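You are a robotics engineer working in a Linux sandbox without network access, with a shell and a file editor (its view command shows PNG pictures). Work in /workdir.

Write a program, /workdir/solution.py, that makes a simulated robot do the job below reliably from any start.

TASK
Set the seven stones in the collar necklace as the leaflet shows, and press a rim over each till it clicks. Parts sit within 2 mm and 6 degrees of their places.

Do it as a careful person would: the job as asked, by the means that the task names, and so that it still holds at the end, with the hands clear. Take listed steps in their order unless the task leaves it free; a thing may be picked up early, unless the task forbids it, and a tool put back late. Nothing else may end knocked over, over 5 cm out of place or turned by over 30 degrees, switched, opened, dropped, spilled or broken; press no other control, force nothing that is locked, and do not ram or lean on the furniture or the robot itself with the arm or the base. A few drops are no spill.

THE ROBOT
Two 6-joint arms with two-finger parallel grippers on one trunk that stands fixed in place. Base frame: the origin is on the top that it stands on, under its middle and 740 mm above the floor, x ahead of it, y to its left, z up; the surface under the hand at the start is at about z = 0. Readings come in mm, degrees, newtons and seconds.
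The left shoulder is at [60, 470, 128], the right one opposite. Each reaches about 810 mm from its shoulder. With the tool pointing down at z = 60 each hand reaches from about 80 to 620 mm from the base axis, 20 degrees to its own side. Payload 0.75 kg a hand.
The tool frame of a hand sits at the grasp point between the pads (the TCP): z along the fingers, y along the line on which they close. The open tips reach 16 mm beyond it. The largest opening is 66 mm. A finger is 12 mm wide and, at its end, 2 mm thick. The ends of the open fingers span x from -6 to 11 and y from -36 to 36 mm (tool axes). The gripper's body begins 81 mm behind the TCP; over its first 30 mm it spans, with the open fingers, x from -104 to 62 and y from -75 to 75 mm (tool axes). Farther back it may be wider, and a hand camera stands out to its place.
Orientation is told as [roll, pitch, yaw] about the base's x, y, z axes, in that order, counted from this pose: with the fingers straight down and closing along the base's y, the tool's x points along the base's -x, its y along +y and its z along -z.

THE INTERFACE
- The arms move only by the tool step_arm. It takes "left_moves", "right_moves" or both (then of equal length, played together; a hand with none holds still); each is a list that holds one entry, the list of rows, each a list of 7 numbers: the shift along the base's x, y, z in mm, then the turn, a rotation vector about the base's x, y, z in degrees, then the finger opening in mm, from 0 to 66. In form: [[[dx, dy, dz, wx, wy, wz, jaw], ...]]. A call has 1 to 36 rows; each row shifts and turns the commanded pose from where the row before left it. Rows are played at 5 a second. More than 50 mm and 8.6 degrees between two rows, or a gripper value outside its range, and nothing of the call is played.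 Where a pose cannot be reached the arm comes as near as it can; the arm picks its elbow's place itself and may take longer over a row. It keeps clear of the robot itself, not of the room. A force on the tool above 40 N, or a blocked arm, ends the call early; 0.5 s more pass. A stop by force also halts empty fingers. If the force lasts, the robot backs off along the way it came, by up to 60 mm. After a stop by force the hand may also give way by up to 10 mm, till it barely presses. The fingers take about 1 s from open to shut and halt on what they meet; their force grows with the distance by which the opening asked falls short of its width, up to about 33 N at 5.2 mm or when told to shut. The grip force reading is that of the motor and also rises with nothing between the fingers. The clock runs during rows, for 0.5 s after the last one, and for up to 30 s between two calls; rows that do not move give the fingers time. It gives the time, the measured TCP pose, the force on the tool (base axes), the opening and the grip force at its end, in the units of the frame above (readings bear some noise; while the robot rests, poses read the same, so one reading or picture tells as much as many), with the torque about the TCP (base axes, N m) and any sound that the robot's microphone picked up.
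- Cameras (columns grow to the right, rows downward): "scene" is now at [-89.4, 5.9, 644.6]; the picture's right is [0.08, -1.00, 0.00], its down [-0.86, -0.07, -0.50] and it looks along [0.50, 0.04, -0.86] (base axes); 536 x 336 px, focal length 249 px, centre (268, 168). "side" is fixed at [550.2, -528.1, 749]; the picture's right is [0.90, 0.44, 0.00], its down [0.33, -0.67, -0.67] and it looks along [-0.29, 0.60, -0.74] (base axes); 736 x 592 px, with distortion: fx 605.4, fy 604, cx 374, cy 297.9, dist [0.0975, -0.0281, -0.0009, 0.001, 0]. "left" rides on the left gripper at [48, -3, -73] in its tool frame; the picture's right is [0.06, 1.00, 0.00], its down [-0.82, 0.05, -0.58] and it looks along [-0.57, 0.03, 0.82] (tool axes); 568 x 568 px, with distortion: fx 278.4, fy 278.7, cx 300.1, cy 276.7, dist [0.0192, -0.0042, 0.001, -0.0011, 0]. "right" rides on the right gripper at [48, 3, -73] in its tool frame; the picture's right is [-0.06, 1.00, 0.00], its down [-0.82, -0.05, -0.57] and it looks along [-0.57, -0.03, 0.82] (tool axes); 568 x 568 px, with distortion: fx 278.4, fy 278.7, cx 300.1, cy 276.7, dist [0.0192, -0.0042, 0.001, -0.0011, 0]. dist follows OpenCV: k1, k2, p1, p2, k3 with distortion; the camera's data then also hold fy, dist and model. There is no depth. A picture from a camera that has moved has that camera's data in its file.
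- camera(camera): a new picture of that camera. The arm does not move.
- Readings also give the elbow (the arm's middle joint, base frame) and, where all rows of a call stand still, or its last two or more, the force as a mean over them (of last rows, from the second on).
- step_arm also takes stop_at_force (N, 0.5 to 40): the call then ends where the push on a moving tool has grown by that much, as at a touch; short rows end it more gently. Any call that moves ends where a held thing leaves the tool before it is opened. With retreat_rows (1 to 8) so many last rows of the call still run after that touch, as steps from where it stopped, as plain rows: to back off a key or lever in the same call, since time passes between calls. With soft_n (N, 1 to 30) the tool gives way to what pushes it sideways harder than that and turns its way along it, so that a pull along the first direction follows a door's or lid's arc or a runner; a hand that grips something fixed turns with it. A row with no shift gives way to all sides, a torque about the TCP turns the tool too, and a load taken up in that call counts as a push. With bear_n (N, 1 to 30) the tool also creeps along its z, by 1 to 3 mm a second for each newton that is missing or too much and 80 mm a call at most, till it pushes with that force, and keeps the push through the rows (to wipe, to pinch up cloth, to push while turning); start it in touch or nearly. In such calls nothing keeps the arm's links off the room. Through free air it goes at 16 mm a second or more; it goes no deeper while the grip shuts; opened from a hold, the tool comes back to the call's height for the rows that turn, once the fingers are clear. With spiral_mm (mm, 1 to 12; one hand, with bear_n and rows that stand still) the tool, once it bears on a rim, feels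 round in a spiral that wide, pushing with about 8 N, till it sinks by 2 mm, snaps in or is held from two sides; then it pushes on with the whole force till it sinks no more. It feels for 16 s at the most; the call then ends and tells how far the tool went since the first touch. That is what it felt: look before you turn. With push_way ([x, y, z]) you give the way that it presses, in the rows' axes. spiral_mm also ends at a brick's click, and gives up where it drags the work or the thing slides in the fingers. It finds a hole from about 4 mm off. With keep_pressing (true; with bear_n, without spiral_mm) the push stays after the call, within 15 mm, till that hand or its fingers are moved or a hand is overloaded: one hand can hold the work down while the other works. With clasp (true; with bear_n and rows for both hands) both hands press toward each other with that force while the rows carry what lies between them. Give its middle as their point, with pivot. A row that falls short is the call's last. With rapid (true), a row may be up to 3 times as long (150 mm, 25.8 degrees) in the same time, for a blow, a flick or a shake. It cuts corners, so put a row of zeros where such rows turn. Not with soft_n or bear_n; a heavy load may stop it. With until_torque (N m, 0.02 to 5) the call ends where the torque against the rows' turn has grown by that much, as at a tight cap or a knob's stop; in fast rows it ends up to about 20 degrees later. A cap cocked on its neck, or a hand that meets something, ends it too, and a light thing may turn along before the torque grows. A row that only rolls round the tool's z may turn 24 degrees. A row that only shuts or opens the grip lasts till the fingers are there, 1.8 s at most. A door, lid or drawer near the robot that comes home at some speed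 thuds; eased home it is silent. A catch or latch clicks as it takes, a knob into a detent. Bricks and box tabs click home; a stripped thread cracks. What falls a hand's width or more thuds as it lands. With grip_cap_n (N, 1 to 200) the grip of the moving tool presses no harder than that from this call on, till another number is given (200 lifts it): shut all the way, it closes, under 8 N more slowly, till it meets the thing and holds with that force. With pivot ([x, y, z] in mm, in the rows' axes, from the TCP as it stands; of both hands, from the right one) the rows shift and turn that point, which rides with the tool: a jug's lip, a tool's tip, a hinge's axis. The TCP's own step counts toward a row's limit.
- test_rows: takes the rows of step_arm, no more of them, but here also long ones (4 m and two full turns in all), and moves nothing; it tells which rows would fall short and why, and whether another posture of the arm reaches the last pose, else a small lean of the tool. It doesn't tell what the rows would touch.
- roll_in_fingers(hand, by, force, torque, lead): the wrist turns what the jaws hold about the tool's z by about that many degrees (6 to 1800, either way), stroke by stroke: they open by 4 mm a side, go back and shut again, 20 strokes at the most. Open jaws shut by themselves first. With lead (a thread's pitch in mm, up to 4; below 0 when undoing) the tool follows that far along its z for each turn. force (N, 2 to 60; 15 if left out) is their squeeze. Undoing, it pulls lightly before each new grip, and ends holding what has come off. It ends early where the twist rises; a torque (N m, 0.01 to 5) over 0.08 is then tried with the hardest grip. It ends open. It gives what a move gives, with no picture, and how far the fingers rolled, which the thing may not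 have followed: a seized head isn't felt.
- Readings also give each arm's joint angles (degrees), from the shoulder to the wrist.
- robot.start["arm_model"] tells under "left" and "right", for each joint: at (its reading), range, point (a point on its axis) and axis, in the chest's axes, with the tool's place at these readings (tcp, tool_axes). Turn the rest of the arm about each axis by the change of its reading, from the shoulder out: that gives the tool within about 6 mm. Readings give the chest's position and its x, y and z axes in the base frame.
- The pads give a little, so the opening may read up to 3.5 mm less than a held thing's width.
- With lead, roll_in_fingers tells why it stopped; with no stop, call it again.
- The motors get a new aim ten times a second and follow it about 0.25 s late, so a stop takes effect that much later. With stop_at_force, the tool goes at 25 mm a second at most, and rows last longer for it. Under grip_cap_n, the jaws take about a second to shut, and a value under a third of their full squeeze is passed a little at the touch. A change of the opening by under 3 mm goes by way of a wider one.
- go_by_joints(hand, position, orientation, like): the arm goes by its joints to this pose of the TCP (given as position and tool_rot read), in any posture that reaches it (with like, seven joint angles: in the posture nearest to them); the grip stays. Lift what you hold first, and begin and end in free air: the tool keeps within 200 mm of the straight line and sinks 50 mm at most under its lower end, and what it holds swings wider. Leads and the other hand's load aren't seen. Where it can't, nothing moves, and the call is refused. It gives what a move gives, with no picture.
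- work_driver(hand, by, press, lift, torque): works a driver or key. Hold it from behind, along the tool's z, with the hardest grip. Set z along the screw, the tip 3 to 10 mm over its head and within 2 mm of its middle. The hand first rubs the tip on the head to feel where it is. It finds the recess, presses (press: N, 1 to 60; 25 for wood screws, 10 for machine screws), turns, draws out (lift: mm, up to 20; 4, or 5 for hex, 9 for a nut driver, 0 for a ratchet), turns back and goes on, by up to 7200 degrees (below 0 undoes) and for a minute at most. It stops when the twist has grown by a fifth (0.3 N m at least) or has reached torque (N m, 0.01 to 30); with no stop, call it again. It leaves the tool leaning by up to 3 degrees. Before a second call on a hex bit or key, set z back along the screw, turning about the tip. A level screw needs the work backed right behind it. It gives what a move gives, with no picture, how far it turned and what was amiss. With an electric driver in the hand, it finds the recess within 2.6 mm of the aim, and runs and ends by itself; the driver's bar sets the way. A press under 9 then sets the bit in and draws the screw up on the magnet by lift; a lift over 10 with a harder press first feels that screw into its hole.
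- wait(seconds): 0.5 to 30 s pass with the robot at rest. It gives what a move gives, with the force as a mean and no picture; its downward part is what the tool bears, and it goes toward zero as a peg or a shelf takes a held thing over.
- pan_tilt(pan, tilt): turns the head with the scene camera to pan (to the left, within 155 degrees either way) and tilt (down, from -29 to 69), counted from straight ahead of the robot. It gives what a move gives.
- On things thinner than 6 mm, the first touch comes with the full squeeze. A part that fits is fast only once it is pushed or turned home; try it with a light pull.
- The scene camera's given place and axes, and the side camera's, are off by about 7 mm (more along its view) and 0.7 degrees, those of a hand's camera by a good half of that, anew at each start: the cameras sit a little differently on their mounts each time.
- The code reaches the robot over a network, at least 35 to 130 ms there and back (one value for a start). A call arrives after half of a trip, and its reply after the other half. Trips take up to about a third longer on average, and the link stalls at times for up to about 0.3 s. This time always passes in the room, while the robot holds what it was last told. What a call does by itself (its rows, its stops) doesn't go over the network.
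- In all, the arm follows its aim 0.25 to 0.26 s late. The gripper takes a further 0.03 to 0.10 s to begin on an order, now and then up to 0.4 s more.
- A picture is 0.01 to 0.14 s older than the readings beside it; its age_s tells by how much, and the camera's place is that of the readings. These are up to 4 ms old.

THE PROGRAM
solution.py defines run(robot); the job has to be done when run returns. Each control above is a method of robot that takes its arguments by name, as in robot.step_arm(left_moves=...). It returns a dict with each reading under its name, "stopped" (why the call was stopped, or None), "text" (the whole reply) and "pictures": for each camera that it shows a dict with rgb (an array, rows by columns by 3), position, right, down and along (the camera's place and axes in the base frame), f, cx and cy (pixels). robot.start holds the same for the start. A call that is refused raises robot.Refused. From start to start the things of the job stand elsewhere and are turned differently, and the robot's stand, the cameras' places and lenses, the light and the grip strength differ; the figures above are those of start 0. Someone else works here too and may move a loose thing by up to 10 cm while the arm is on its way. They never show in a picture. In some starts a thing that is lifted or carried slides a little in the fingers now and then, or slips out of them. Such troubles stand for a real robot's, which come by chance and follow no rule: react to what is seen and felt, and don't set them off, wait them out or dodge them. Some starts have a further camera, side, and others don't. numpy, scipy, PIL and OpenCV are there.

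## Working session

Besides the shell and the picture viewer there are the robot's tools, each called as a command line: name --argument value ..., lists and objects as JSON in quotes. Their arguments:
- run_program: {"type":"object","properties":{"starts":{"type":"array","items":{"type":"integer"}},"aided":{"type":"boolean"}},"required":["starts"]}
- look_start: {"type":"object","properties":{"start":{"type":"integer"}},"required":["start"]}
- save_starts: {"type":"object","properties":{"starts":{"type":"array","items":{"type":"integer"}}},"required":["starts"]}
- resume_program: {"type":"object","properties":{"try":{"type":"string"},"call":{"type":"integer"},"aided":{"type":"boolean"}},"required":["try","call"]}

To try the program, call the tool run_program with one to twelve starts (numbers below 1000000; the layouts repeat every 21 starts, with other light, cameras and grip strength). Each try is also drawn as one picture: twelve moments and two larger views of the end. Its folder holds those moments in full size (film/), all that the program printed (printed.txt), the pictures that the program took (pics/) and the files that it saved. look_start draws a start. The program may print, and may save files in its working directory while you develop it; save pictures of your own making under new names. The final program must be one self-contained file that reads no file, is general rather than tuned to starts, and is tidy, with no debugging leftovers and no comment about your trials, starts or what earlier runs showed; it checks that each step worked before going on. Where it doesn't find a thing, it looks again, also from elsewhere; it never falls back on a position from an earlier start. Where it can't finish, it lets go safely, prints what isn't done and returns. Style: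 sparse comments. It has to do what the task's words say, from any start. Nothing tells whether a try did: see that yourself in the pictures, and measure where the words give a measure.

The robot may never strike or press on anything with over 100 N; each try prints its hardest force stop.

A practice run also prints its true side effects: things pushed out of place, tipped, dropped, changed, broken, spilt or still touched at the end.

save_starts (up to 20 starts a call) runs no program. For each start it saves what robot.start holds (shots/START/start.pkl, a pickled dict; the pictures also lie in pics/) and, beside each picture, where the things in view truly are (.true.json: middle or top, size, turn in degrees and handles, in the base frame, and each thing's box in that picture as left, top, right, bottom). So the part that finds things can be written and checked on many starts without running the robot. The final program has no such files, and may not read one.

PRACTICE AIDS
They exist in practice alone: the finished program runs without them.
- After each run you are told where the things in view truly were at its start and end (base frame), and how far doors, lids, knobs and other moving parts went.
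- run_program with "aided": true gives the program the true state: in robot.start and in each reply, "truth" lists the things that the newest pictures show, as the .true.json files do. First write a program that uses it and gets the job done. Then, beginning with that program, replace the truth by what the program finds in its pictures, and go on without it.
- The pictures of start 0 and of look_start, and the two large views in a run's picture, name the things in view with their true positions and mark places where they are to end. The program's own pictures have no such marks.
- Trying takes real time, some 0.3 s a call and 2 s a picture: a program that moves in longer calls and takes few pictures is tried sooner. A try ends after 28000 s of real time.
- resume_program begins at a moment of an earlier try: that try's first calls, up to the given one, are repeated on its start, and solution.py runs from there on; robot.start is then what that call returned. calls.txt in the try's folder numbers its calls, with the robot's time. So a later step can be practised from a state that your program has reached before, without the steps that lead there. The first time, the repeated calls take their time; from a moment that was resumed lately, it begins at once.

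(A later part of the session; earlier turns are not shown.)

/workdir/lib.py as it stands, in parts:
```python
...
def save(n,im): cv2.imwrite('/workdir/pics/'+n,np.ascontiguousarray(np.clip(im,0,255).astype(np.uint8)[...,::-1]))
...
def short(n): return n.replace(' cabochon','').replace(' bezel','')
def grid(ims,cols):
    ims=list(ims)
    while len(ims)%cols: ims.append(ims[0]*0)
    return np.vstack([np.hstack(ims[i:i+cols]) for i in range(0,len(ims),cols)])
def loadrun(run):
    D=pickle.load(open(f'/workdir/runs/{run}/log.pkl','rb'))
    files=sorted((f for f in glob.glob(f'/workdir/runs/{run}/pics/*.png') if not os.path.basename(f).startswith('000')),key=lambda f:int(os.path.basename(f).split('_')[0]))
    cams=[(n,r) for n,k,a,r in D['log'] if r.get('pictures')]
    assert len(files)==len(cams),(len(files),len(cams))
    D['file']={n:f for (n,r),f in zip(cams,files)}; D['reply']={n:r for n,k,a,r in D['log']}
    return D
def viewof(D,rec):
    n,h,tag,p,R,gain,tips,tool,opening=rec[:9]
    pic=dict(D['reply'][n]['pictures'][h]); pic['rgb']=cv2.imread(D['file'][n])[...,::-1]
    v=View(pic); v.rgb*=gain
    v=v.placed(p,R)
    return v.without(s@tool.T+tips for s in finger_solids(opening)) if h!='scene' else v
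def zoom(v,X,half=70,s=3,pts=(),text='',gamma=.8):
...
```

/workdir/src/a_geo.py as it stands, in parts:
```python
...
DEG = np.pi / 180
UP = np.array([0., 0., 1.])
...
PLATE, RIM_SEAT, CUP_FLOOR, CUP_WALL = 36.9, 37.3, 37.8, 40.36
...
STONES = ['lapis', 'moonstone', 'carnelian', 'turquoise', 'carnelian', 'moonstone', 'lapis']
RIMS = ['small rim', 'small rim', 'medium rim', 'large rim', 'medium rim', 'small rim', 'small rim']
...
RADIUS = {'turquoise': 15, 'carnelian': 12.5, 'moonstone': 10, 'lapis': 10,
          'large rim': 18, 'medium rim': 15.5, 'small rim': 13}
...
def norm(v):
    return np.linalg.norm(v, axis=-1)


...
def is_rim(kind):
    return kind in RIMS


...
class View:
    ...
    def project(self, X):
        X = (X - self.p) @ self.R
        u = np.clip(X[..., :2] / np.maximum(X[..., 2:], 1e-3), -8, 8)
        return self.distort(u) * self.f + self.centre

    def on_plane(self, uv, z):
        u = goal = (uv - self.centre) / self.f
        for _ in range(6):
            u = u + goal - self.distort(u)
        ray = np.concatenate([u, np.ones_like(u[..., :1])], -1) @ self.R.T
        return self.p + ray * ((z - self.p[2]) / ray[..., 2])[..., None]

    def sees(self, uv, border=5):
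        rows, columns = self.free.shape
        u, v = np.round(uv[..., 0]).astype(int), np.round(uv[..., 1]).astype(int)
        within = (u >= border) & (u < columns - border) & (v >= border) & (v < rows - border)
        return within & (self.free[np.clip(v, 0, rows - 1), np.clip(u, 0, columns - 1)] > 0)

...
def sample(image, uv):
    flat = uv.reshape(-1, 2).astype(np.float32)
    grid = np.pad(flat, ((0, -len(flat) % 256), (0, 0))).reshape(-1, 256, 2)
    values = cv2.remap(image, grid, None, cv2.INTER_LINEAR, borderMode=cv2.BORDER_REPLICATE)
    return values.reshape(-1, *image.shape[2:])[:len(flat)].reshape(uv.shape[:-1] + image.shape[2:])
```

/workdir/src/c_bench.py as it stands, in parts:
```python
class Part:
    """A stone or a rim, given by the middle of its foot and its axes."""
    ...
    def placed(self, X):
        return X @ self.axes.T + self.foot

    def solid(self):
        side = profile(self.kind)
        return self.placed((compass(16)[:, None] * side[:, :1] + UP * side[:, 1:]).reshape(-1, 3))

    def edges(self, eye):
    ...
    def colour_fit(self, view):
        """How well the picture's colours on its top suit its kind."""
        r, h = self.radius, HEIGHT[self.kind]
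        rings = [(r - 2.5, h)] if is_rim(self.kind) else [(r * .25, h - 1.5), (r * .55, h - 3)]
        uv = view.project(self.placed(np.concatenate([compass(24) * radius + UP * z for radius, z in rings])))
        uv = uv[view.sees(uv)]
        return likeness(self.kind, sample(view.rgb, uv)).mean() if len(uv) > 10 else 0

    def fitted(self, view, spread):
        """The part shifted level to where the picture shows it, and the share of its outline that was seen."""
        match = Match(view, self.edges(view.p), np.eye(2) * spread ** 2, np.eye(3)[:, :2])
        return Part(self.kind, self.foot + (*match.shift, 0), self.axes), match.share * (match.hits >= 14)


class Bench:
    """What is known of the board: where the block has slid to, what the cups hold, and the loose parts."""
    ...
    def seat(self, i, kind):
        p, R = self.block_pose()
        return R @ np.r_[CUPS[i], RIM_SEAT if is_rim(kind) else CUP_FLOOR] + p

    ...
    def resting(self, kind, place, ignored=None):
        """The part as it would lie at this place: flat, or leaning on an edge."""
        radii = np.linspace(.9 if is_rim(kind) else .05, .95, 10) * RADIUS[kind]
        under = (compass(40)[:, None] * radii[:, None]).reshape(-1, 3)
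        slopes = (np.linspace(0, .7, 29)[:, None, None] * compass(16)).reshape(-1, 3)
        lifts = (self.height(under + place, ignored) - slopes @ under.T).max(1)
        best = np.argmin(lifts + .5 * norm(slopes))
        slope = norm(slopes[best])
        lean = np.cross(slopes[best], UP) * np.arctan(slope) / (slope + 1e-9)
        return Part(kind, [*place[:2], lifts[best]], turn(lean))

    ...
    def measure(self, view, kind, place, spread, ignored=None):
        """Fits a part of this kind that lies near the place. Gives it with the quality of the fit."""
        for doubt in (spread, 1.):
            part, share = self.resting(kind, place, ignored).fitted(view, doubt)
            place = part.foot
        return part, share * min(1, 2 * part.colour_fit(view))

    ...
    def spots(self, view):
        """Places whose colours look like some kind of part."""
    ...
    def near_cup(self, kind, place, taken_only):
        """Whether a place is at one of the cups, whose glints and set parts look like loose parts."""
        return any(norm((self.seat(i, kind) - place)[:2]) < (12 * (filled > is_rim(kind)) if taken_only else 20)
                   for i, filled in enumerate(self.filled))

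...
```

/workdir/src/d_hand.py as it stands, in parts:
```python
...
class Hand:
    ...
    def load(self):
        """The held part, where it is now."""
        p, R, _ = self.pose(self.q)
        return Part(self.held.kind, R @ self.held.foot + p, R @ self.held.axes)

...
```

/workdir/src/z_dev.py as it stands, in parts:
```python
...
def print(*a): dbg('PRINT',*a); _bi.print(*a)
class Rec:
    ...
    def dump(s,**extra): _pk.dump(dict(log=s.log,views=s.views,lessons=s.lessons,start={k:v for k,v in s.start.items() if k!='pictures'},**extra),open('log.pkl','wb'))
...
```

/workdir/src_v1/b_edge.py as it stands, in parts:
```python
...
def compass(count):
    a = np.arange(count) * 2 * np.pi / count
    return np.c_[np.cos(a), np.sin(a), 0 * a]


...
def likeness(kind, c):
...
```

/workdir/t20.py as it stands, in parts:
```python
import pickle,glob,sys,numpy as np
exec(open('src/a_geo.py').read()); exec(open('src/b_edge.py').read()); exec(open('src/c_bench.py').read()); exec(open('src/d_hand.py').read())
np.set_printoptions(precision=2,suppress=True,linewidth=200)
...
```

```bash
cd /workdir && grep -E "look|PICK|PRINT|truth unknown \[\(" runs/014_start30/dev.txt | tail -22 | cut -c1-170; python t43.py 'runs/014*/dev.txt'; python t41.py 'runs/014*/dev.txt'
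```

```text
  truth unknown [('turquo', -198, 292, 0, 0)]
  42 look r  tips [-69.89 -59.8  175.64] yaw -0 lean [0.04 0.07] corr [0.56 0.14 0.28] 756 0.86 blk [-0.    0.02 -0.03] op 65.6
  truth unknown [('turquo', -198, 292, 0, 0)]
  45 look l  tips [ 45.98 161.44 175.75] yaw -150 lean [0.11 0.38] corr [6.86 2.84 0.24] 527 0.75 blk [ 0.02 -0.07 -0.05] op 65.9
  truth unknown [('turquo', -198, 292, 0, 0)]
  48 look r  tips [  38.09 -162.42  174.61] yaw 150 lean [-0.63  0.04] corr [-2.69 -0.02 -0.62] 543 0.80 blk [ 0.01  0.04 -0.05] op 65.6
  truth unknown [('turquo', -198, 292, 0, 0)]
  51 look l  tips [-10.03 301.38 173.68] yaw 50 lean [-0.32  0.13] corr [-0.08  0.02  0.22] 116 0.62 blk [ 0.01  0.04 -0.05] op 65.9
  truth unknown [('turquo', -198, 292, 0, 0)]
  54 look r  tips [  -9.91 -299.    172.93] yaw -50 lean [-0.29 -0.04] corr [-0.14 -0.21 -0.13] 109 0.66 blk [ 0.01  0.04 -0.05] op 65.6
  truth unknown [('turquo', -198, 292, 0, 0)]
  57 look l  tips [ 58.87 328.58 174.89] yaw -80 lean [-0.06  0.17] corr [-0.05 -0.08  0.35] 594 0.72 blk [-0.04 -0.03 -0.05] op 65.9
  truth unknown [('turquo', -198, 292, 0, 0)]
  60 look r  tips [  59.34 -329.47  173.8 ] yaw 80 lean [-0.32 -0.33] corr [-0.28  0.75 -0.21] 744 0.78 blk [-0.08 -0.02 -0.06] op 65.6
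  truth unknown [('turquo', -198, 292, 0, 0), ('large ', 55, -206, 16, 0)]
  63 look l  tips [-50.91  39.26 110.03] yaw -90 lean [0.28 0.02] corr [-0.54  0.11 -0.26] 581 0.73 blk [-0.07  0.01 -0.05] op 65.9
  truth unknown [('turquo', -198, 292, 0, 0), ('large ', 55, -206, 16, 0), ('small ', -35, -229, 16, 0), ('small ', -35, -183, 16, 0), ('small ', -35, -137, 16, 0)]
  66 look r  tips [-50.88 -39.2  112.58] yaw 90 lean [-0.02  0.25] corr [0.03 0.27 0.09] 650 0.81 blk [-0.09  0.03 -0.03] op 65.6
  truth unknown [('turquo', -198, 292, 0, 0), ('large ', 55, -206, 16, 0), ('small ', -35, -229, 16, 0), ('small ', -35, -183, 16, 0), ('small ', -35, -137, 16, 0)]
PRINT no turquoise is to be found
PRINT Not done (cups counted from the left): turquoise at cup 4, carnelian at cup 3, carnelian at cup 5, moonstone at cup 2, moonstone at cup 6, lapis at cup 1, lapis at 
PRINT END calls 67 pics 26 sim 186 real 252 cpu 29
stone 79 contact nudges [ 0 52  8 19] moves before [ 0  0 18 35 15  7  4] presses [79] tilts []
  reach 0 450 34 radial,tang,z mean [ 0.69 -0.05  2.2 ] sd [0.41 0.32 0.75]
  reach 450 500 27 radial,tang,z mean [ 0.54 -0.04  1.95] sd [0.39 0.25 0.58]
  reach 500 600 18 radial,tang,z mean [0.49 0.1  2.37] sd [0.26 0.17 0.82]
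    014_start28/ carnelian 463 [[1.4, -0.1, 2.7], [0.0, 0.0, 2.8], [0.6, 0.2, 2.7]] press 0 tilt 0
    014_start28/ moonstone 449 [[1.8, 0.0, 3.4], [0.8, -0.1, 3.4], [0.8, 0.0, 3.4]] press 0 tilt 0
    014_start29/ moonstone 417 [[1.2, 0.0, 2.7], [0.6, -0.0, 2.6], [0.7, -0.0, 2.7]] press 0 tilt 0
    014_start29/ lapis 413 [[0.9, 0.6, 2.5], [0.8, 0.2, 2.5], [0.4, 0.1, 2.5]] press 0 tilt 0
    014_start29/ lapis 556 [[0.4, 0.1, 2.8], [-0.1, 0.8, 3.2], [0.8, 0.2, 2.2]] press 0 tilt 0
    014_start31/ turquoise 418 [[1.0, 0.3, 2.5], [0.4, -0.0, 2.4], [0.5, 0.0, 2.3]] press 0 tilt 0
    014_start31/ moonstone 372 [[0.9, -0.1, 2.6], [0.9, 0.1, 2.6], [0.7, -0.0, 2.6]] press 0 tilt 0
    014_start31/ lapis 510 [[0.3, 0.1, 3.1], [0.5, -0.1, 2.6], [0.5, 0.0, 2.4]] press 0 tilt 0
    014_start32/ carnelian 529 [[0.8, -0.1, 3.3], [0.6, 0.1, 2.8], [0.0, 0.1, 2.8]] press 0 tilt 0
    014_start32/ carnelian 463 [[1.1, -0.1, 3.7], [0.9, -0.0, 3.8], [0.5, -0.1, 3.8]] press 0 tilt 0
    014_start32/ moonstone 449 [[1.4, -0.0, 3.8], [1.5, 0.0, 3.6], [1.2, -0.0, 3.5]] press 0 tilt 0
    014_start32/ lapis 449 [[0.6, -0.2, 2.6], [0.8, -0.1, 2.6], [0.6, -0.1, 2.6]] press 0 tilt 0
    014_start33/ moonstone 532 [[0.4, 0.0, 2.8], [0.5, 0.2, 3.2], [1.0, -0.0, 2.9]] press 0 tilt 0
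    014_start35/ moonstone 426 [[0.8, -0.2, 3.8], [0.9, 0.0, 3.8], [0.8, -0.0, 3.8]] press 0 tilt 0
    014_start36/ turquoise 417 [[1.0, -0.1, 2.4], [0.1, 0.1, 2.3], [0.3, 0.3, 1.2]] press 0 tilt 0
    014_start36/ lapis 371 [[0.9, -0.3, 2.8], [0.8, -0.0, 2.8], [0.7, 0.0, 2.8]] press 0 tilt 0
    014_start37/ carnelian 442 [[1.1, -0.6, 2.8], [0.6, -0.0, 2.8], [0.6, -0.2, 2.9]] press 0 tilt 0
    014_start37/ lapis 458 [[0.8, 0.3, 2.5], [0.6, 0.2, 2.3], [0.6, -0.0, 2.3]] press 0 tilt 0
    014_start37/ lapis 422 [[0.7, 0.1, 3.4], [0.6, -0.2, 3.5], [0.7, -0.3, 3.6]] press 0 tilt 0
rim 40 contact nudges [ 0 40] moves before [ 0  0 19 12  5  4] presses [ 9 24  7] tilts []
  reach 0 450 15 radial,tang,z mean [0.82 0.03 2.12] sd [0.29 0.23 0.79]
  reach 450 500 14 radial,tang,z mean [ 0.61 -0.02  2.03] sd [0.4  0.22 0.54]
  reach 500 600 11 radial,tang,z mean [ 0.63 -0.12  2.19] sd [0.29 0.18 0.28]
('rim', 0) 4 offset 2.67+-0.40 err med -0.61 sd 0.56 true [2.62 2.75 3.21 3.4  3.41] corr z -0.36 hits 146 tilt 1
('rim', 16) 27 offset 2.49+-0.64 err med 0.13 sd 0.33 true [1.09 1.37 2.54 3.29 3.86] corr z 0.09 hits 341 tilt 2
('rim', 32) 10 offset 2.42+-0.75 err med -0.33 sd 1.02 true [1.04 1.66 2.98 3.91 6.18] corr z 0.11 hits 184 tilt 0
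('rim', 40) 1 offset 1.61+-0.00 err med -1.77 sd 0.00 true [3.38 3.38 3.38 3.38 3.38] corr z -0.34 hits 305 tilt 0
('stone', 0) 8 offset 2.73+-0.49 err med -0.11 sd 0.30 true [2.32 2.54 2.91 3.29 3.48] corr z -0.07 hits 297 tilt 1
('stone', 8) 5 offset 2.65+-0.27 err med 0.46 sd 0.29 true [1.89 1.91 2.02 2.68 2.95] corr z 0.13 hits 356 tilt 0
('stone', 16) 52 offset 2.40+-0.46 err med -0.15 sd 0.40 true [1.32 1.74 2.58 3.31 3.96] corr z -0.08 hits 312 tilt 4
('stone', 32) 18 offset 1.78+-0.86 err med -0.33 sd 0.43 true [0.62 0.92 2.21 2.75 3.34] corr z 0.01 hits 195 tilt 1
('stone', 38) 5 offset 3.74+-0.42 err med -0.32 sd 0.49 true [2.57 2.96 3.83 4.83 4.93] corr z -0.17 hits 357 tilt 4
014_start35/ left lapis [-22.37  78.85  37.8 ] off [1.52 0.   3.4 ] op 18.4 corr [ 0.05  0.17 -0.06] 194 reach 468 err [-0.17 -0.4  -0.14] 4
014_start37/ right large rim [-73.9   -0.86  40.36] off [0.63 0.   1.61] op 34.8 corr [-0.04 -0.24 -0.34] 305 reach 470 err [ 0.6   0.89 -1.77] 0
014_start38/ left medium rim [ -4.87 -27.82  32.5 ] off [-0.74  0.    2.54] op 29.7 corr [-0.12  0.21  0.31] 173 reach 513 err [ 0.86  0.7  -3.64] 0
014_start39/ left moonstone [-35.04 137.14  16.2 ] off [1.32 0.   2.78] op 18.6 corr [-0.22  0.24  0.03] 320 reach 357 err [-0.15 -0.64 -0.15] 4
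014_start39/ right moonstone [-46.99 -62.28  37.8 ] off [1.38 0.   3.32] op 18.6 corr [ 0.25  0.04 -0.51] 160 reach 478 err [1.22 1.1  0.75] 4
```

```bash
cd /workdir && python - <<'E'
from lib import *
D=loadrun('014_start29')
for m in (31,32,33,34):
    _,k,a,r=D['log'][m-1]; h='left'
    print(m,r['t'],r[h+'_position'],r[h+'_tool_rot'],r[h+'_opening'],r[h+'_grip_force'],r[h+'_ft_force'],r[h+'_moment'],r['left_joint angles'],[round(x[-1],1) for x in a[h+'_moves'][0]])
ims=[]
for rec in D['views']:
    if rec[0] in (30,37,39): ims.append(zoom(viewof(D,rec),[-102,315,4],130,1.5,text=str(rec[0])))
save('v.png',grid(ims,3))
E
grep -A12 "^37 t=69" runs/014_start29/dev.txt | cut -c1-200;  grep -h "reach 1[0-9][0-9]\|reach 2[0-3][0-9]" runs/01[34]*/dev.txt | grep -v "d=[0-9][0-9][0-9]" | cut -c1-150 | head -20
```

```text
31 57.5 [174.7, 337.1, 23.5] [-1.1, -2.9, -89.0] 39.0 0.0 [-1.6, 2.9, -6.1] [-0.2, -0.21, 0.03] [46.0, -19.9, 0.0, 153.6, 4.0, 45.0, -45.9] [39.0, 39.0, 39.0, 39.0, 39.0, 39.0, 39.0]
32 59.3 [177.4, 336.0, 23.6] [-0.4, -3.3, -89.3] 39.0 0.1 [0.9, -1.6, -4.6] [-0.21, -0.19, 0.02] [45.9, -19.9, 0.0, 153.6, 3.6, 44.3, -46.0] [39.0, 39.0, 39.0, 39.0, 39.0, 39.0]
33 61.6 [177.9, 334.1, 29.9] [0.1, -3.9, -89.5] 0.0 23.4 [0.3, -3.1, 10.4] [0.44, 0.21, -0.05] [46.2, -21.5, 0.0, 153.2, 3.6, 45.5, -45.8] [36.0, 32.0, 28.0, 24.0, 0.0, 0.0, 0.0]
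34 63.4 [178.9, 334.2, 30.3] [0.3, -4.2, -89.6] 7.5 0.0 [3.3, -2.1, 2.9] [0.2, 0.0, -0.1] [45.9, -21.6, 0.0, 153.2, 3.7, 45.3, -46.4] [0.0, 2.5, 5.5, 8.0, 8.0]
37 t=69 PICK left turquoise [-102.65  314.9     0.  ] 
    38 move l go d=113.4 miss [-0.44 -0.16 -0.63] F [2.3, -2.9, -4.8] reach 165 
  39 look l  tips [-102.88  314.56   24.72] yaw -75 lean [-0.08  0.26] corr [-0.03 -0.23 -0.74] 493 0.60 blk [ 0.11 -0.39 -0.07] op 38.6
    40 move l go d=21.8 miss [ 1.46 -1.41  1.02] F [6.7, -5.4, -2.4] reach 166 
    41 move l nudge d=2.9 miss [-0.07 -0.08 -0.17] F [1.7, -3.8, -3.9] reach 166 
  hold turquoise [-102.38  314.3     0.  ] tilt 0 offset [-0.08  0.    2.03] op 28.3 truth-model [0.38 1.7  0.  ] tilt 0
42 t=80 INSERT left 3 [-73.89  -0.29  37.8 ]
    43 move l go d=321.1 miss [-0.61  0.67 -1.04] F [-2.1, 8.5, -3.2] reach 460 
  44 look l  tips [-74.2    0.56  58.64] yaw -90 lean [0.02 0.39] corr [0.63 0.5  0.05] 349 0.74 blk [ 0.04 -0.36 -0.05] op 28.3
  fit check_load insert turquoise shift [-0.01  0.88  0.  ] share 0.91 truth-model [ 0.2   1.5  -0.61] tilt 0
    45 move l go d=13.4 miss [ 0.77 -0.77 -0.43] F [0.9, -2.8, 0.1] reach 461 
  46 look l  tips [-73.34  -2.06  44.9 ] yaw -90 lean [ 0.05 -0.16] corr [-0.25 -0.08 -0.12] 327 0.72 blk [ 0.02 -0.34 -0.04] op 28.3
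    47 move l nudge d=1.1 miss [ 0.42 -0.79 -0.24] F [1.9, -6.8, 1.5] reach 460 
    24 move r go d=82.9 miss [ 0.81  0.35 -0.28] F [3.2, -0.1, 2.1] reach 212 
    24 move r go d=84.3 miss [ 0.11 -0.3   1.43] F [-0.1, -1.5, 0.5] reach 214 
    24 move r go d=83.5 miss [-0.43 -0.25  1.04] F [-2.4, -2.2, -1.2] reach 224 
    29 move l go d=10.1 miss [-0.76  0.33  0.85] F [1.1, -2.9, -4.0] reach 233 
    31 move l go d=17.8 miss [-0.59 -0.46  0.81] F [7.9, -5.0, -1.7] reach 233 
    32 move l nudge d=2.0 miss [-0.34 -1.42  0.7 ] F [-3.0, 1.3, -4.8] reach 233 
    33 move l nudge d=1.5 miss [ 0.32 -0.16  0.12] F [3.1, -1.2, -5.6] reach 233 
    169 move l go d=22.9 miss [ 0.79 -0.68 -0.76] F [1.6, -0.4, -5.1] reach 231 
    170 move l nudge d=1.0 miss [ 0.78 -0.68  0.08] F [2.7, -3.0, -5.7] reach 231 
    29 move l go d=4.7 miss [ 0.78 -1.4   1.69] F [-0.7, 2.4, 1.0] reach 165 
    31 move l go d=19.4 miss [-1.99  1.05 -0.35] F [-1.6, 2.9, -6.1] reach 164 
    32 move l nudge d=2.2 miss [ 0.83 -0.34  0.05] F [0.9, -1.6, -4.6] reach 164 
    35 move l go d=86.9 miss [ 1.31 -1.6   2.38] F [-3.3, 3.7, -2.7] reach 167 
    36 move l go d=37.6 miss [ 0.46 -0.58 -0.77] F [0.9, -0.9, -0.4] reach 170 
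    40 move l go d=21.8 miss [ 1.46 -1.41  1.02] F [6.7, -5.4, -2.4] reach 166 
    41 move l nudge d=2.9 miss [-0.07 -0.08 -0.17] F [1.7, -3.8, -3.9] reach 166 
    56 move l go d=83.5 miss [-0.62  0.45  0.17] F [3.0, -0.2, 0.8] reach 209 
    74 move l go d=62.6 miss [-0.23  1.29 -0.11] F [-1.7, 3.0, -0.8] reach 209 
    144 move l go d=22.3 miss [-0.05  0.13 -1.21] F [1.8, -0.5, -5.7] reach 222 
    120 move l go d=23.1 miss [0.79 0.05 0.16] F [1.5, -1.3, -2.9] reach 239 
```

View /workdir/pics/v.png

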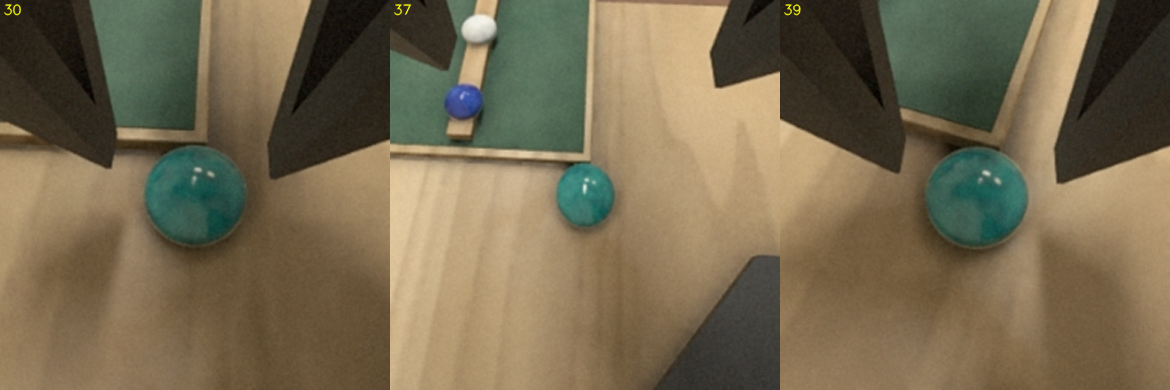

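```bash
cd /workdir && python - <<'E'
p='src/c_bench.py'; s=open(p).read()
s=s.replace("radii = np.linspace(.9 if is_rim(kind) else .05, .95, 10) * RADIUS[kind]","radii = np.linspace(.98 if is_rim(kind) else .05, 1, 10) * (RADIUS[kind] - 1.8)")
open(p,'w').write(s)
E
cat > t44.py <<'E'
from lib import *
import sys
def wall(part,view):
    e=(view.p-part.foot)@part.axes; a=np.arctan2(e[1],e[0])+np.linspace(-.9,.9,12)
    X=np.concatenate([np.c_[np.cos(a),np.sin(a),0*a]*(part.radius-.6)+UP*z for z in(2.5,4,5.5)])
    uv=view.project(part.placed(X)); uv=uv[view.sees(uv)]
    return likeness(part.kind,sample(view.rgb,uv)).mean() if len(uv)>8 else np.nan
rows=[]; srows=[]
for run in sorted(os.path.basename(d) for d in glob.glob('runs/01[34]*')):
    D=loadrun(run)
    for rec in D['views']:
        if rec[9] is not None or not(95<rec[6][2]<150) or norm(rec[6][:2]-(-50,0))>110: continue
        v=viewof(D,rec); b=Bench(); b.block=rec[10]; T=D['reply'][rec[0]].get('truth') or []
        B=next((t['centre'] for TT in [D['start'].get('truth') or []]+[l[3].get('truth') or [] for l in D['log']] for t in TT if 'block' in t['name']))
        T=[(short(t['name']),np.subtract(t['centre'][:2],B[:2])) for t in T]
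        there=lambda k,p:any(n==k and norm(q-p[:2])<3.5 for n,q in T)
        b.filled=[int(there(STONES[i],b.seat(i,'lapis'))) for i in range(7)]
        for i in range(7):
            st=Part(STONES[i],b.seat(i,STONES[i])); 
            if not v.sees(v.project(st.solid())).all(): continue
            seen,share=st.fitted(v,1.); srows.append((STONES[i],b.filled[i]+there(RIMS[i],st.foot),share,norm(seen.foot-st.foot),seen.colour_fit(v)))
        if len([r for r in rows if r[0]==run])>150: continue
        for kind,place in b.spots(v):
            if not b.near_cup(kind,place,False) or b.near_cup(kind,place,True): continue
            part,q=b.measure(v,kind,place,3.)
            if q>.3: rows.append((run,rec[0],kind,there(kind,part.foot),q,part.colour_fit(v),wall(part,v),part.tilt/DEG,part.foot,any(there(k,part.foot) for k in RIMS)))
pickle.dump((rows,srows),open('collar.pkl','wb'))
E
python t44.py; cat > t45.py <<'E'
from lib import *
rows,srows=pickle.load(open('collar.pkl','rb'))
P=lambda a:np.nanpercentile(a,[0,5,50,95,100]).round(2) if len(a) else ''
for k in dict.fromkeys(STONES):
    for f in(0,1,2):
        a=np.array([r[2:] for r in srows if r[0]==k and r[1]==f])
        if len(a): print(k,f,len(a),'share',P(a[:,0]),'shift',P(a[:,1]),'colour',P(a[:,2]))
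for k in RADIUS:
    for real in(True,False):
        a=np.array([r[4:8] for r in rows if r[2]==k and r[3]==real and (real or not r[9])])
        if len(a): print(k,real,len(a),'q',P(a[:,0]),'colour',P(a[:,1]),'wall',P(a[:,2]),'tilt',P(a[:,3]))
E
python t45.py
```

```text
lapis 0 25 share [0.38 0.39 0.53 1.   1.  ] shift [0.37 0.46 0.84 1.73 2.41] colour [0.   0.   0.   0.01 0.01]
lapis 1 138 share [0.66 0.84 0.98 1.   1.  ] shift [0.   0.09 0.3  1.32 1.79] colour [0.75 0.82 0.94 0.98 0.99]
moonstone 0 85 share [0.23 0.41 0.62 0.92 1.  ] shift [0.14 0.29 2.09 2.64 4.06] colour [0.   0.   0.   0.   0.98]
moonstone 1 179 share [0.56 0.75 0.95 1.   1.  ] shift [0.01 0.1  0.36 0.92 2.71] colour [0.55 0.63 0.92 0.96 0.96]
carnelian 0 80 share [0.   0.25 0.39 0.47 0.58] shift [0.2  0.54 1.   2.55 2.84] colour [0.   0.   0.   0.02 0.03]
carnelian 1 169 share [0.69 0.82 0.95 1.   1.  ] shift [0.03 0.16 0.58 1.46 1.89] colour [0.82 0.89 0.93 0.98 0.99]
carnelian 2 32 share [0.44 0.45 0.56 0.85 0.86] shift [0.16 0.25 1.02 3.95 4.43] colour [0.71 0.8  0.9  0.96 0.96]
turquoise 0 36 share [0.62 0.74 0.92 1.   1.  ] shift [0.33 0.35 0.44 1.24 2.36] colour [0. 0. 0. 0. 0.]
turquoise 1 67 share [0.8  0.93 1.   1.   1.  ] shift [0.1  0.14 0.38 0.65 0.78] colour [0.68 0.7  0.83 0.89 0.9 ]
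turquoise 2 37 share [0.62 0.71 0.81 0.87 0.91] shift [0.02 0.21 0.64 2.12 2.23] colour [0.63 0.79 0.87 0.91 0.92]
moonstone False 90 q [0.3  0.33 0.48 0.91 1.  ] colour [0.33 0.43 0.88 0.98 0.98] wall [0.   0.05 0.89 0.97 0.98] tilt [ 0.    0.    0.   18.31 34.99]
large rim True 21 q [0.66 0.66 0.77 0.95 0.96] colour [0.63 0.87 0.96 1.   1.  ] wall [0.43 0.49 0.72 1.   1.  ] tilt [ 0.    4.29  7.13 14.04 15.38]
large rim False 205 q [0.3  0.31 0.38 0.7  0.79] colour [0.38 0.44 0.55 0.74 1.  ] wall [0.08 0.18 0.64 0.95 0.99] tilt [ 0.    0.    7.13 17.74 23.03]
medium rim True 13 q [0.48 0.48 0.66 0.74 0.78] colour [0.77 0.8  0.96 1.   1.  ] wall [0.46 0.5  0.78 0.97 0.98] tilt [ 0.    3.43 16.7  19.8  20.56]
medium rim False 475 q [0.3  0.33 0.49 0.73 0.85] colour [0.33 0.44 0.66 0.99 1.  ] wall [0.01 0.22 0.66 0.94 1.  ] tilt [ 0.    0.    8.53 18.   23.03]
small rim False 686 q [0.3  0.36 0.55 0.71 0.77] colour [0.28 0.39 0.74 1.   1.  ] wall [0.02 0.38 0.86 1.   1.  ] tilt [ 0.    0.   12.68 23.93 34.99]
```

```bash
cd /workdir && cat > t46.py <<'E'
from lib import *
rows,srows=pickle.load(open('collar.pkl','rb'))
Ds={}; keep=[]
for r in rows:
    D=Ds.get(r[0]) or Ds.setdefault(r[0],loadrun(r[0]))
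    rec=[x for x in D['views'] if x[0]==r[1]][0]
    T=D['reply'][rec[0]].get('truth') or []
    B=next((t['centre'] for TT in [D['start'].get('truth') or []]+[l[3].get('truth') or [] for l in D['log']] for t in TT if 'block' in t['name']))
    near=[norm(np.subtract(t['centre'][:2],B[:2])-r[8][:2]) for t in T if ('rim' in t['name'] if is_rim(r[2]) else 'cabo' in t['name'])]
    if not r[3] and min(near+[99])>12 and r[4]>.45: keep.append((r,D,rec))
for k in RADIUS:
    a=np.array([r[4:8] for r,_,_ in keep if r[2]==k])
    if len(a): print(k,len(a),[np.nanpercentile(c,[0,50,75,90,95,100]).round(2) for c in a.T[:3]])
keep.sort(key=lambda x:-x[0][5]); ims=[]
for r,D,rec in keep[:60:5]:
    v=viewof(D,rec); b=Bench(); b.block=rec[10]; b.filled=[1]*7; p=b.resting(r[2],r[8]) if is_rim(r[2]) else Part(r[2],r[8])
    ims.append(zoom(v,r[8],45,3,[(v.project(p.edges(v.p)[0]),(0,255,255))],f'{r[2]} q{r[4]:.2f} c{r[5]:.2f} w{r[6]:.2f}'))
save('v.png',grid(ims,4))
E
python t46.py
```

```text
moonstone 52 [array([0.45, 0.55, 0.63, 0.89, 1.  , 1.  ]), array([0.33, 0.85, 0.93, 0.96, 0.97, 0.98]), array([0.02, 0.92, 0.96, 0.97, 0.97, 0.98])]
large rim 56 [array([0.45, 0.54, 0.67, 0.73, 0.76, 0.79]), array([0.51, 0.66, 0.72, 0.74, 0.78, 1.  ]), array([0.08, 0.44, 0.75, 0.94, 0.97, 0.99])]
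medium rim 306 [array([0.45, 0.54, 0.62, 0.7 , 0.75, 0.85]), array([0.43, 0.75, 0.93, 0.98, 0.99, 1.  ]), array([0.05, 0.66, 0.8 , 0.91, 0.96, 1.  ])]
small rim 530 [array([0.45, 0.58, 0.65, 0.7 , 0.72, 0.77]), array([0.33, 0.71, 0.89, 1.  , 1.  , 1.  ]), array([0.02, 0.87, 0.95, 0.99, 0.99, 1.  ])]
```

View /workdir/pics/v.png

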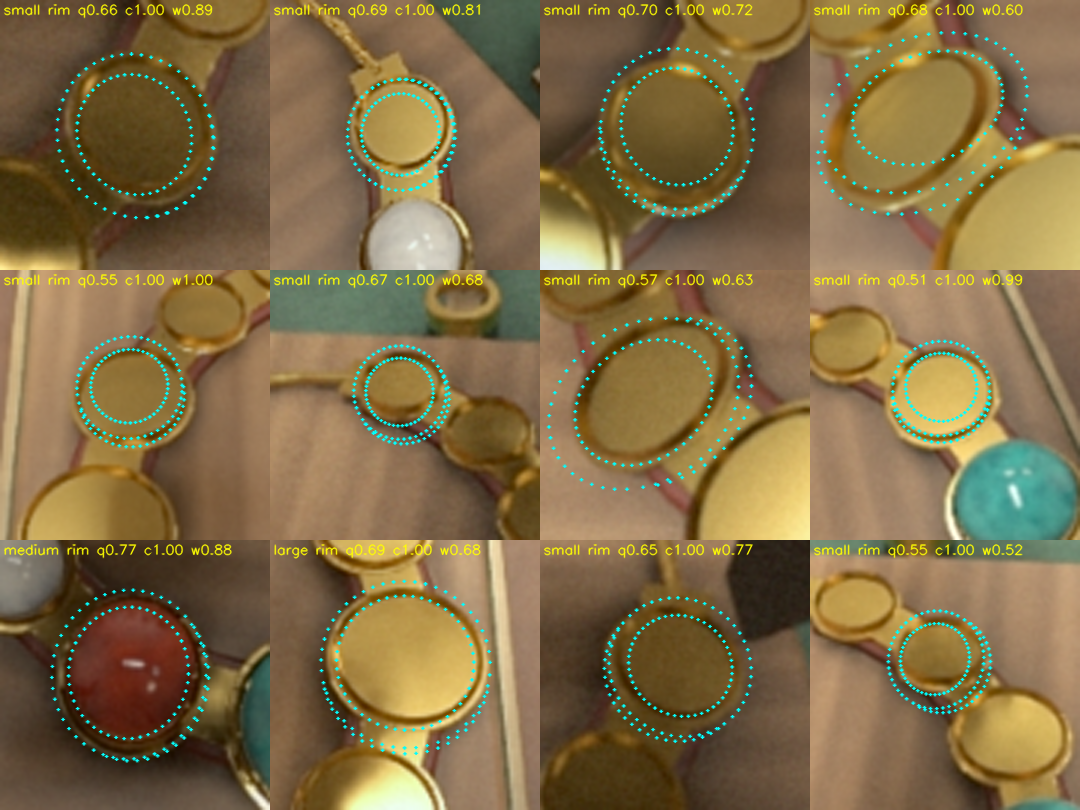

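```bash
cd /workdir && cat > t47.py <<'E'
from lib import *
rows,srows=pickle.load(open('collar.pkl','rb'))
Ds={}; out=[]; ims=[]; last=None
for r in rows:
    if r[4]<.45: continue
    D=Ds.get(r[0]) or Ds.setdefault(r[0],loadrun(r[0]))
    rec=[x for x in D['views'] if x[0]==r[1]][0]
    T=D['reply'][rec[0]].get('truth') or []
    B=next((t['centre'] for TT in [D['start'].get('truth') or []]+[l[3].get('truth') or [] for l in D['log']] for t in TT if 'block' in t['name']))
    near=min([norm(np.subtract(t['centre'][:2],B[:2])-r[8][:2]) for t in T if ('rim' in t['name'] if is_rim(r[2]) else 'cabo' in t['name'])]+[99])
    if last!=r[:2]: v=viewof(D,rec); last=r[:2]
    b=Bench(); b.block=rec[10]; b.filled=[1]*7
    if not is_rim(r[2]):
        if near>12: ims.append(zoom(v,r[8],45,2,[(v.project(Part(r[2],r[8]).edges(v.p)[0]),(0,255,255))],f'q{r[4]:.2f} c{r[5]:.2f} t{r[7]:.0f}',gamma=1))
        continue
    if not all(rec[11]): continue
    rim=b.resting(r[2],r[8])
    uv=v.project(rim.placed(compass(48)*(rim.radius-3.2)+UP*8)); under=v.on_plane(uv,CUP_FLOOR+4); n=0; hid=0
    for i,k in enumerate(STONES):
        over=(norm((under-b.seat(i,k))[:,:2])<RADIUS[k]-1.5)&v.sees(uv)
        if over.any(): n+=over.sum(); hid+=(1-likeness(k,sample(v.rgb,uv[over]))).sum()
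    out.append((r[2],'true' if r[3] else 'other rim' if near<12 else 'false',n,hid,r[0],r[1],r[4]))
for k in dict.fromkeys(RIMS):
    for c in('true','other rim','false'):
        a=np.array([o[2:4] for o in out if o[0]==k and o[1]==c])
        if len(a): print(k,c,len(a),'n',np.percentile(a[:,0],[0,25,50,75,100]),'hidden',np.percentile(a[:,1],[0,25,50,75,95,100]),'pass',((a[:,1]>4)&(a[:,1]>.65*a[:,0])).mean().round(2))
save('v.png',grid(ims[::4][:12],6))
E
python t47.py
```

```text
small rim other rim 20 n [15.   21.   24.   29.25 48.  ] hidden [ 1.12  2.51  3.76  8.18 13.41 14.05] pass 0.0
small rim false 320 n [ 0.  0.  0. 25. 48.] hidden [0.   0.   0.   0.96 2.82 7.41] pass 0.0
medium rim true 13 n [ 0.  0.  0.  0. 13.] hidden [0.   0.   0.   0.   1.76 2.29] pass 0.0
medium rim other rim 5 n [ 0.  0. 11. 13. 22.] hidden [0.   0.   0.15 0.33 6.33 7.82] pass 0.0
medium rim false 187 n [ 0.  0.  0.  7. 16.] hidden [0.   0.   0.   0.17 2.42 3.53] pass 0.0
large rim true 21 n [ 0.  0.  0.  0. 10.] hidden [0.   0.   0.   0.   4.   7.07] pass 0.05
large rim other rim 2 n [0. 0. 0. 0. 0.] hidden [0. 0. 0. 0. 0. 0.] pass 0.0
large rim false 20 n [0. 0. 0. 0. 1.] hidden [0.   0.   0.   0.   0.01 0.24] pass 0.0
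```

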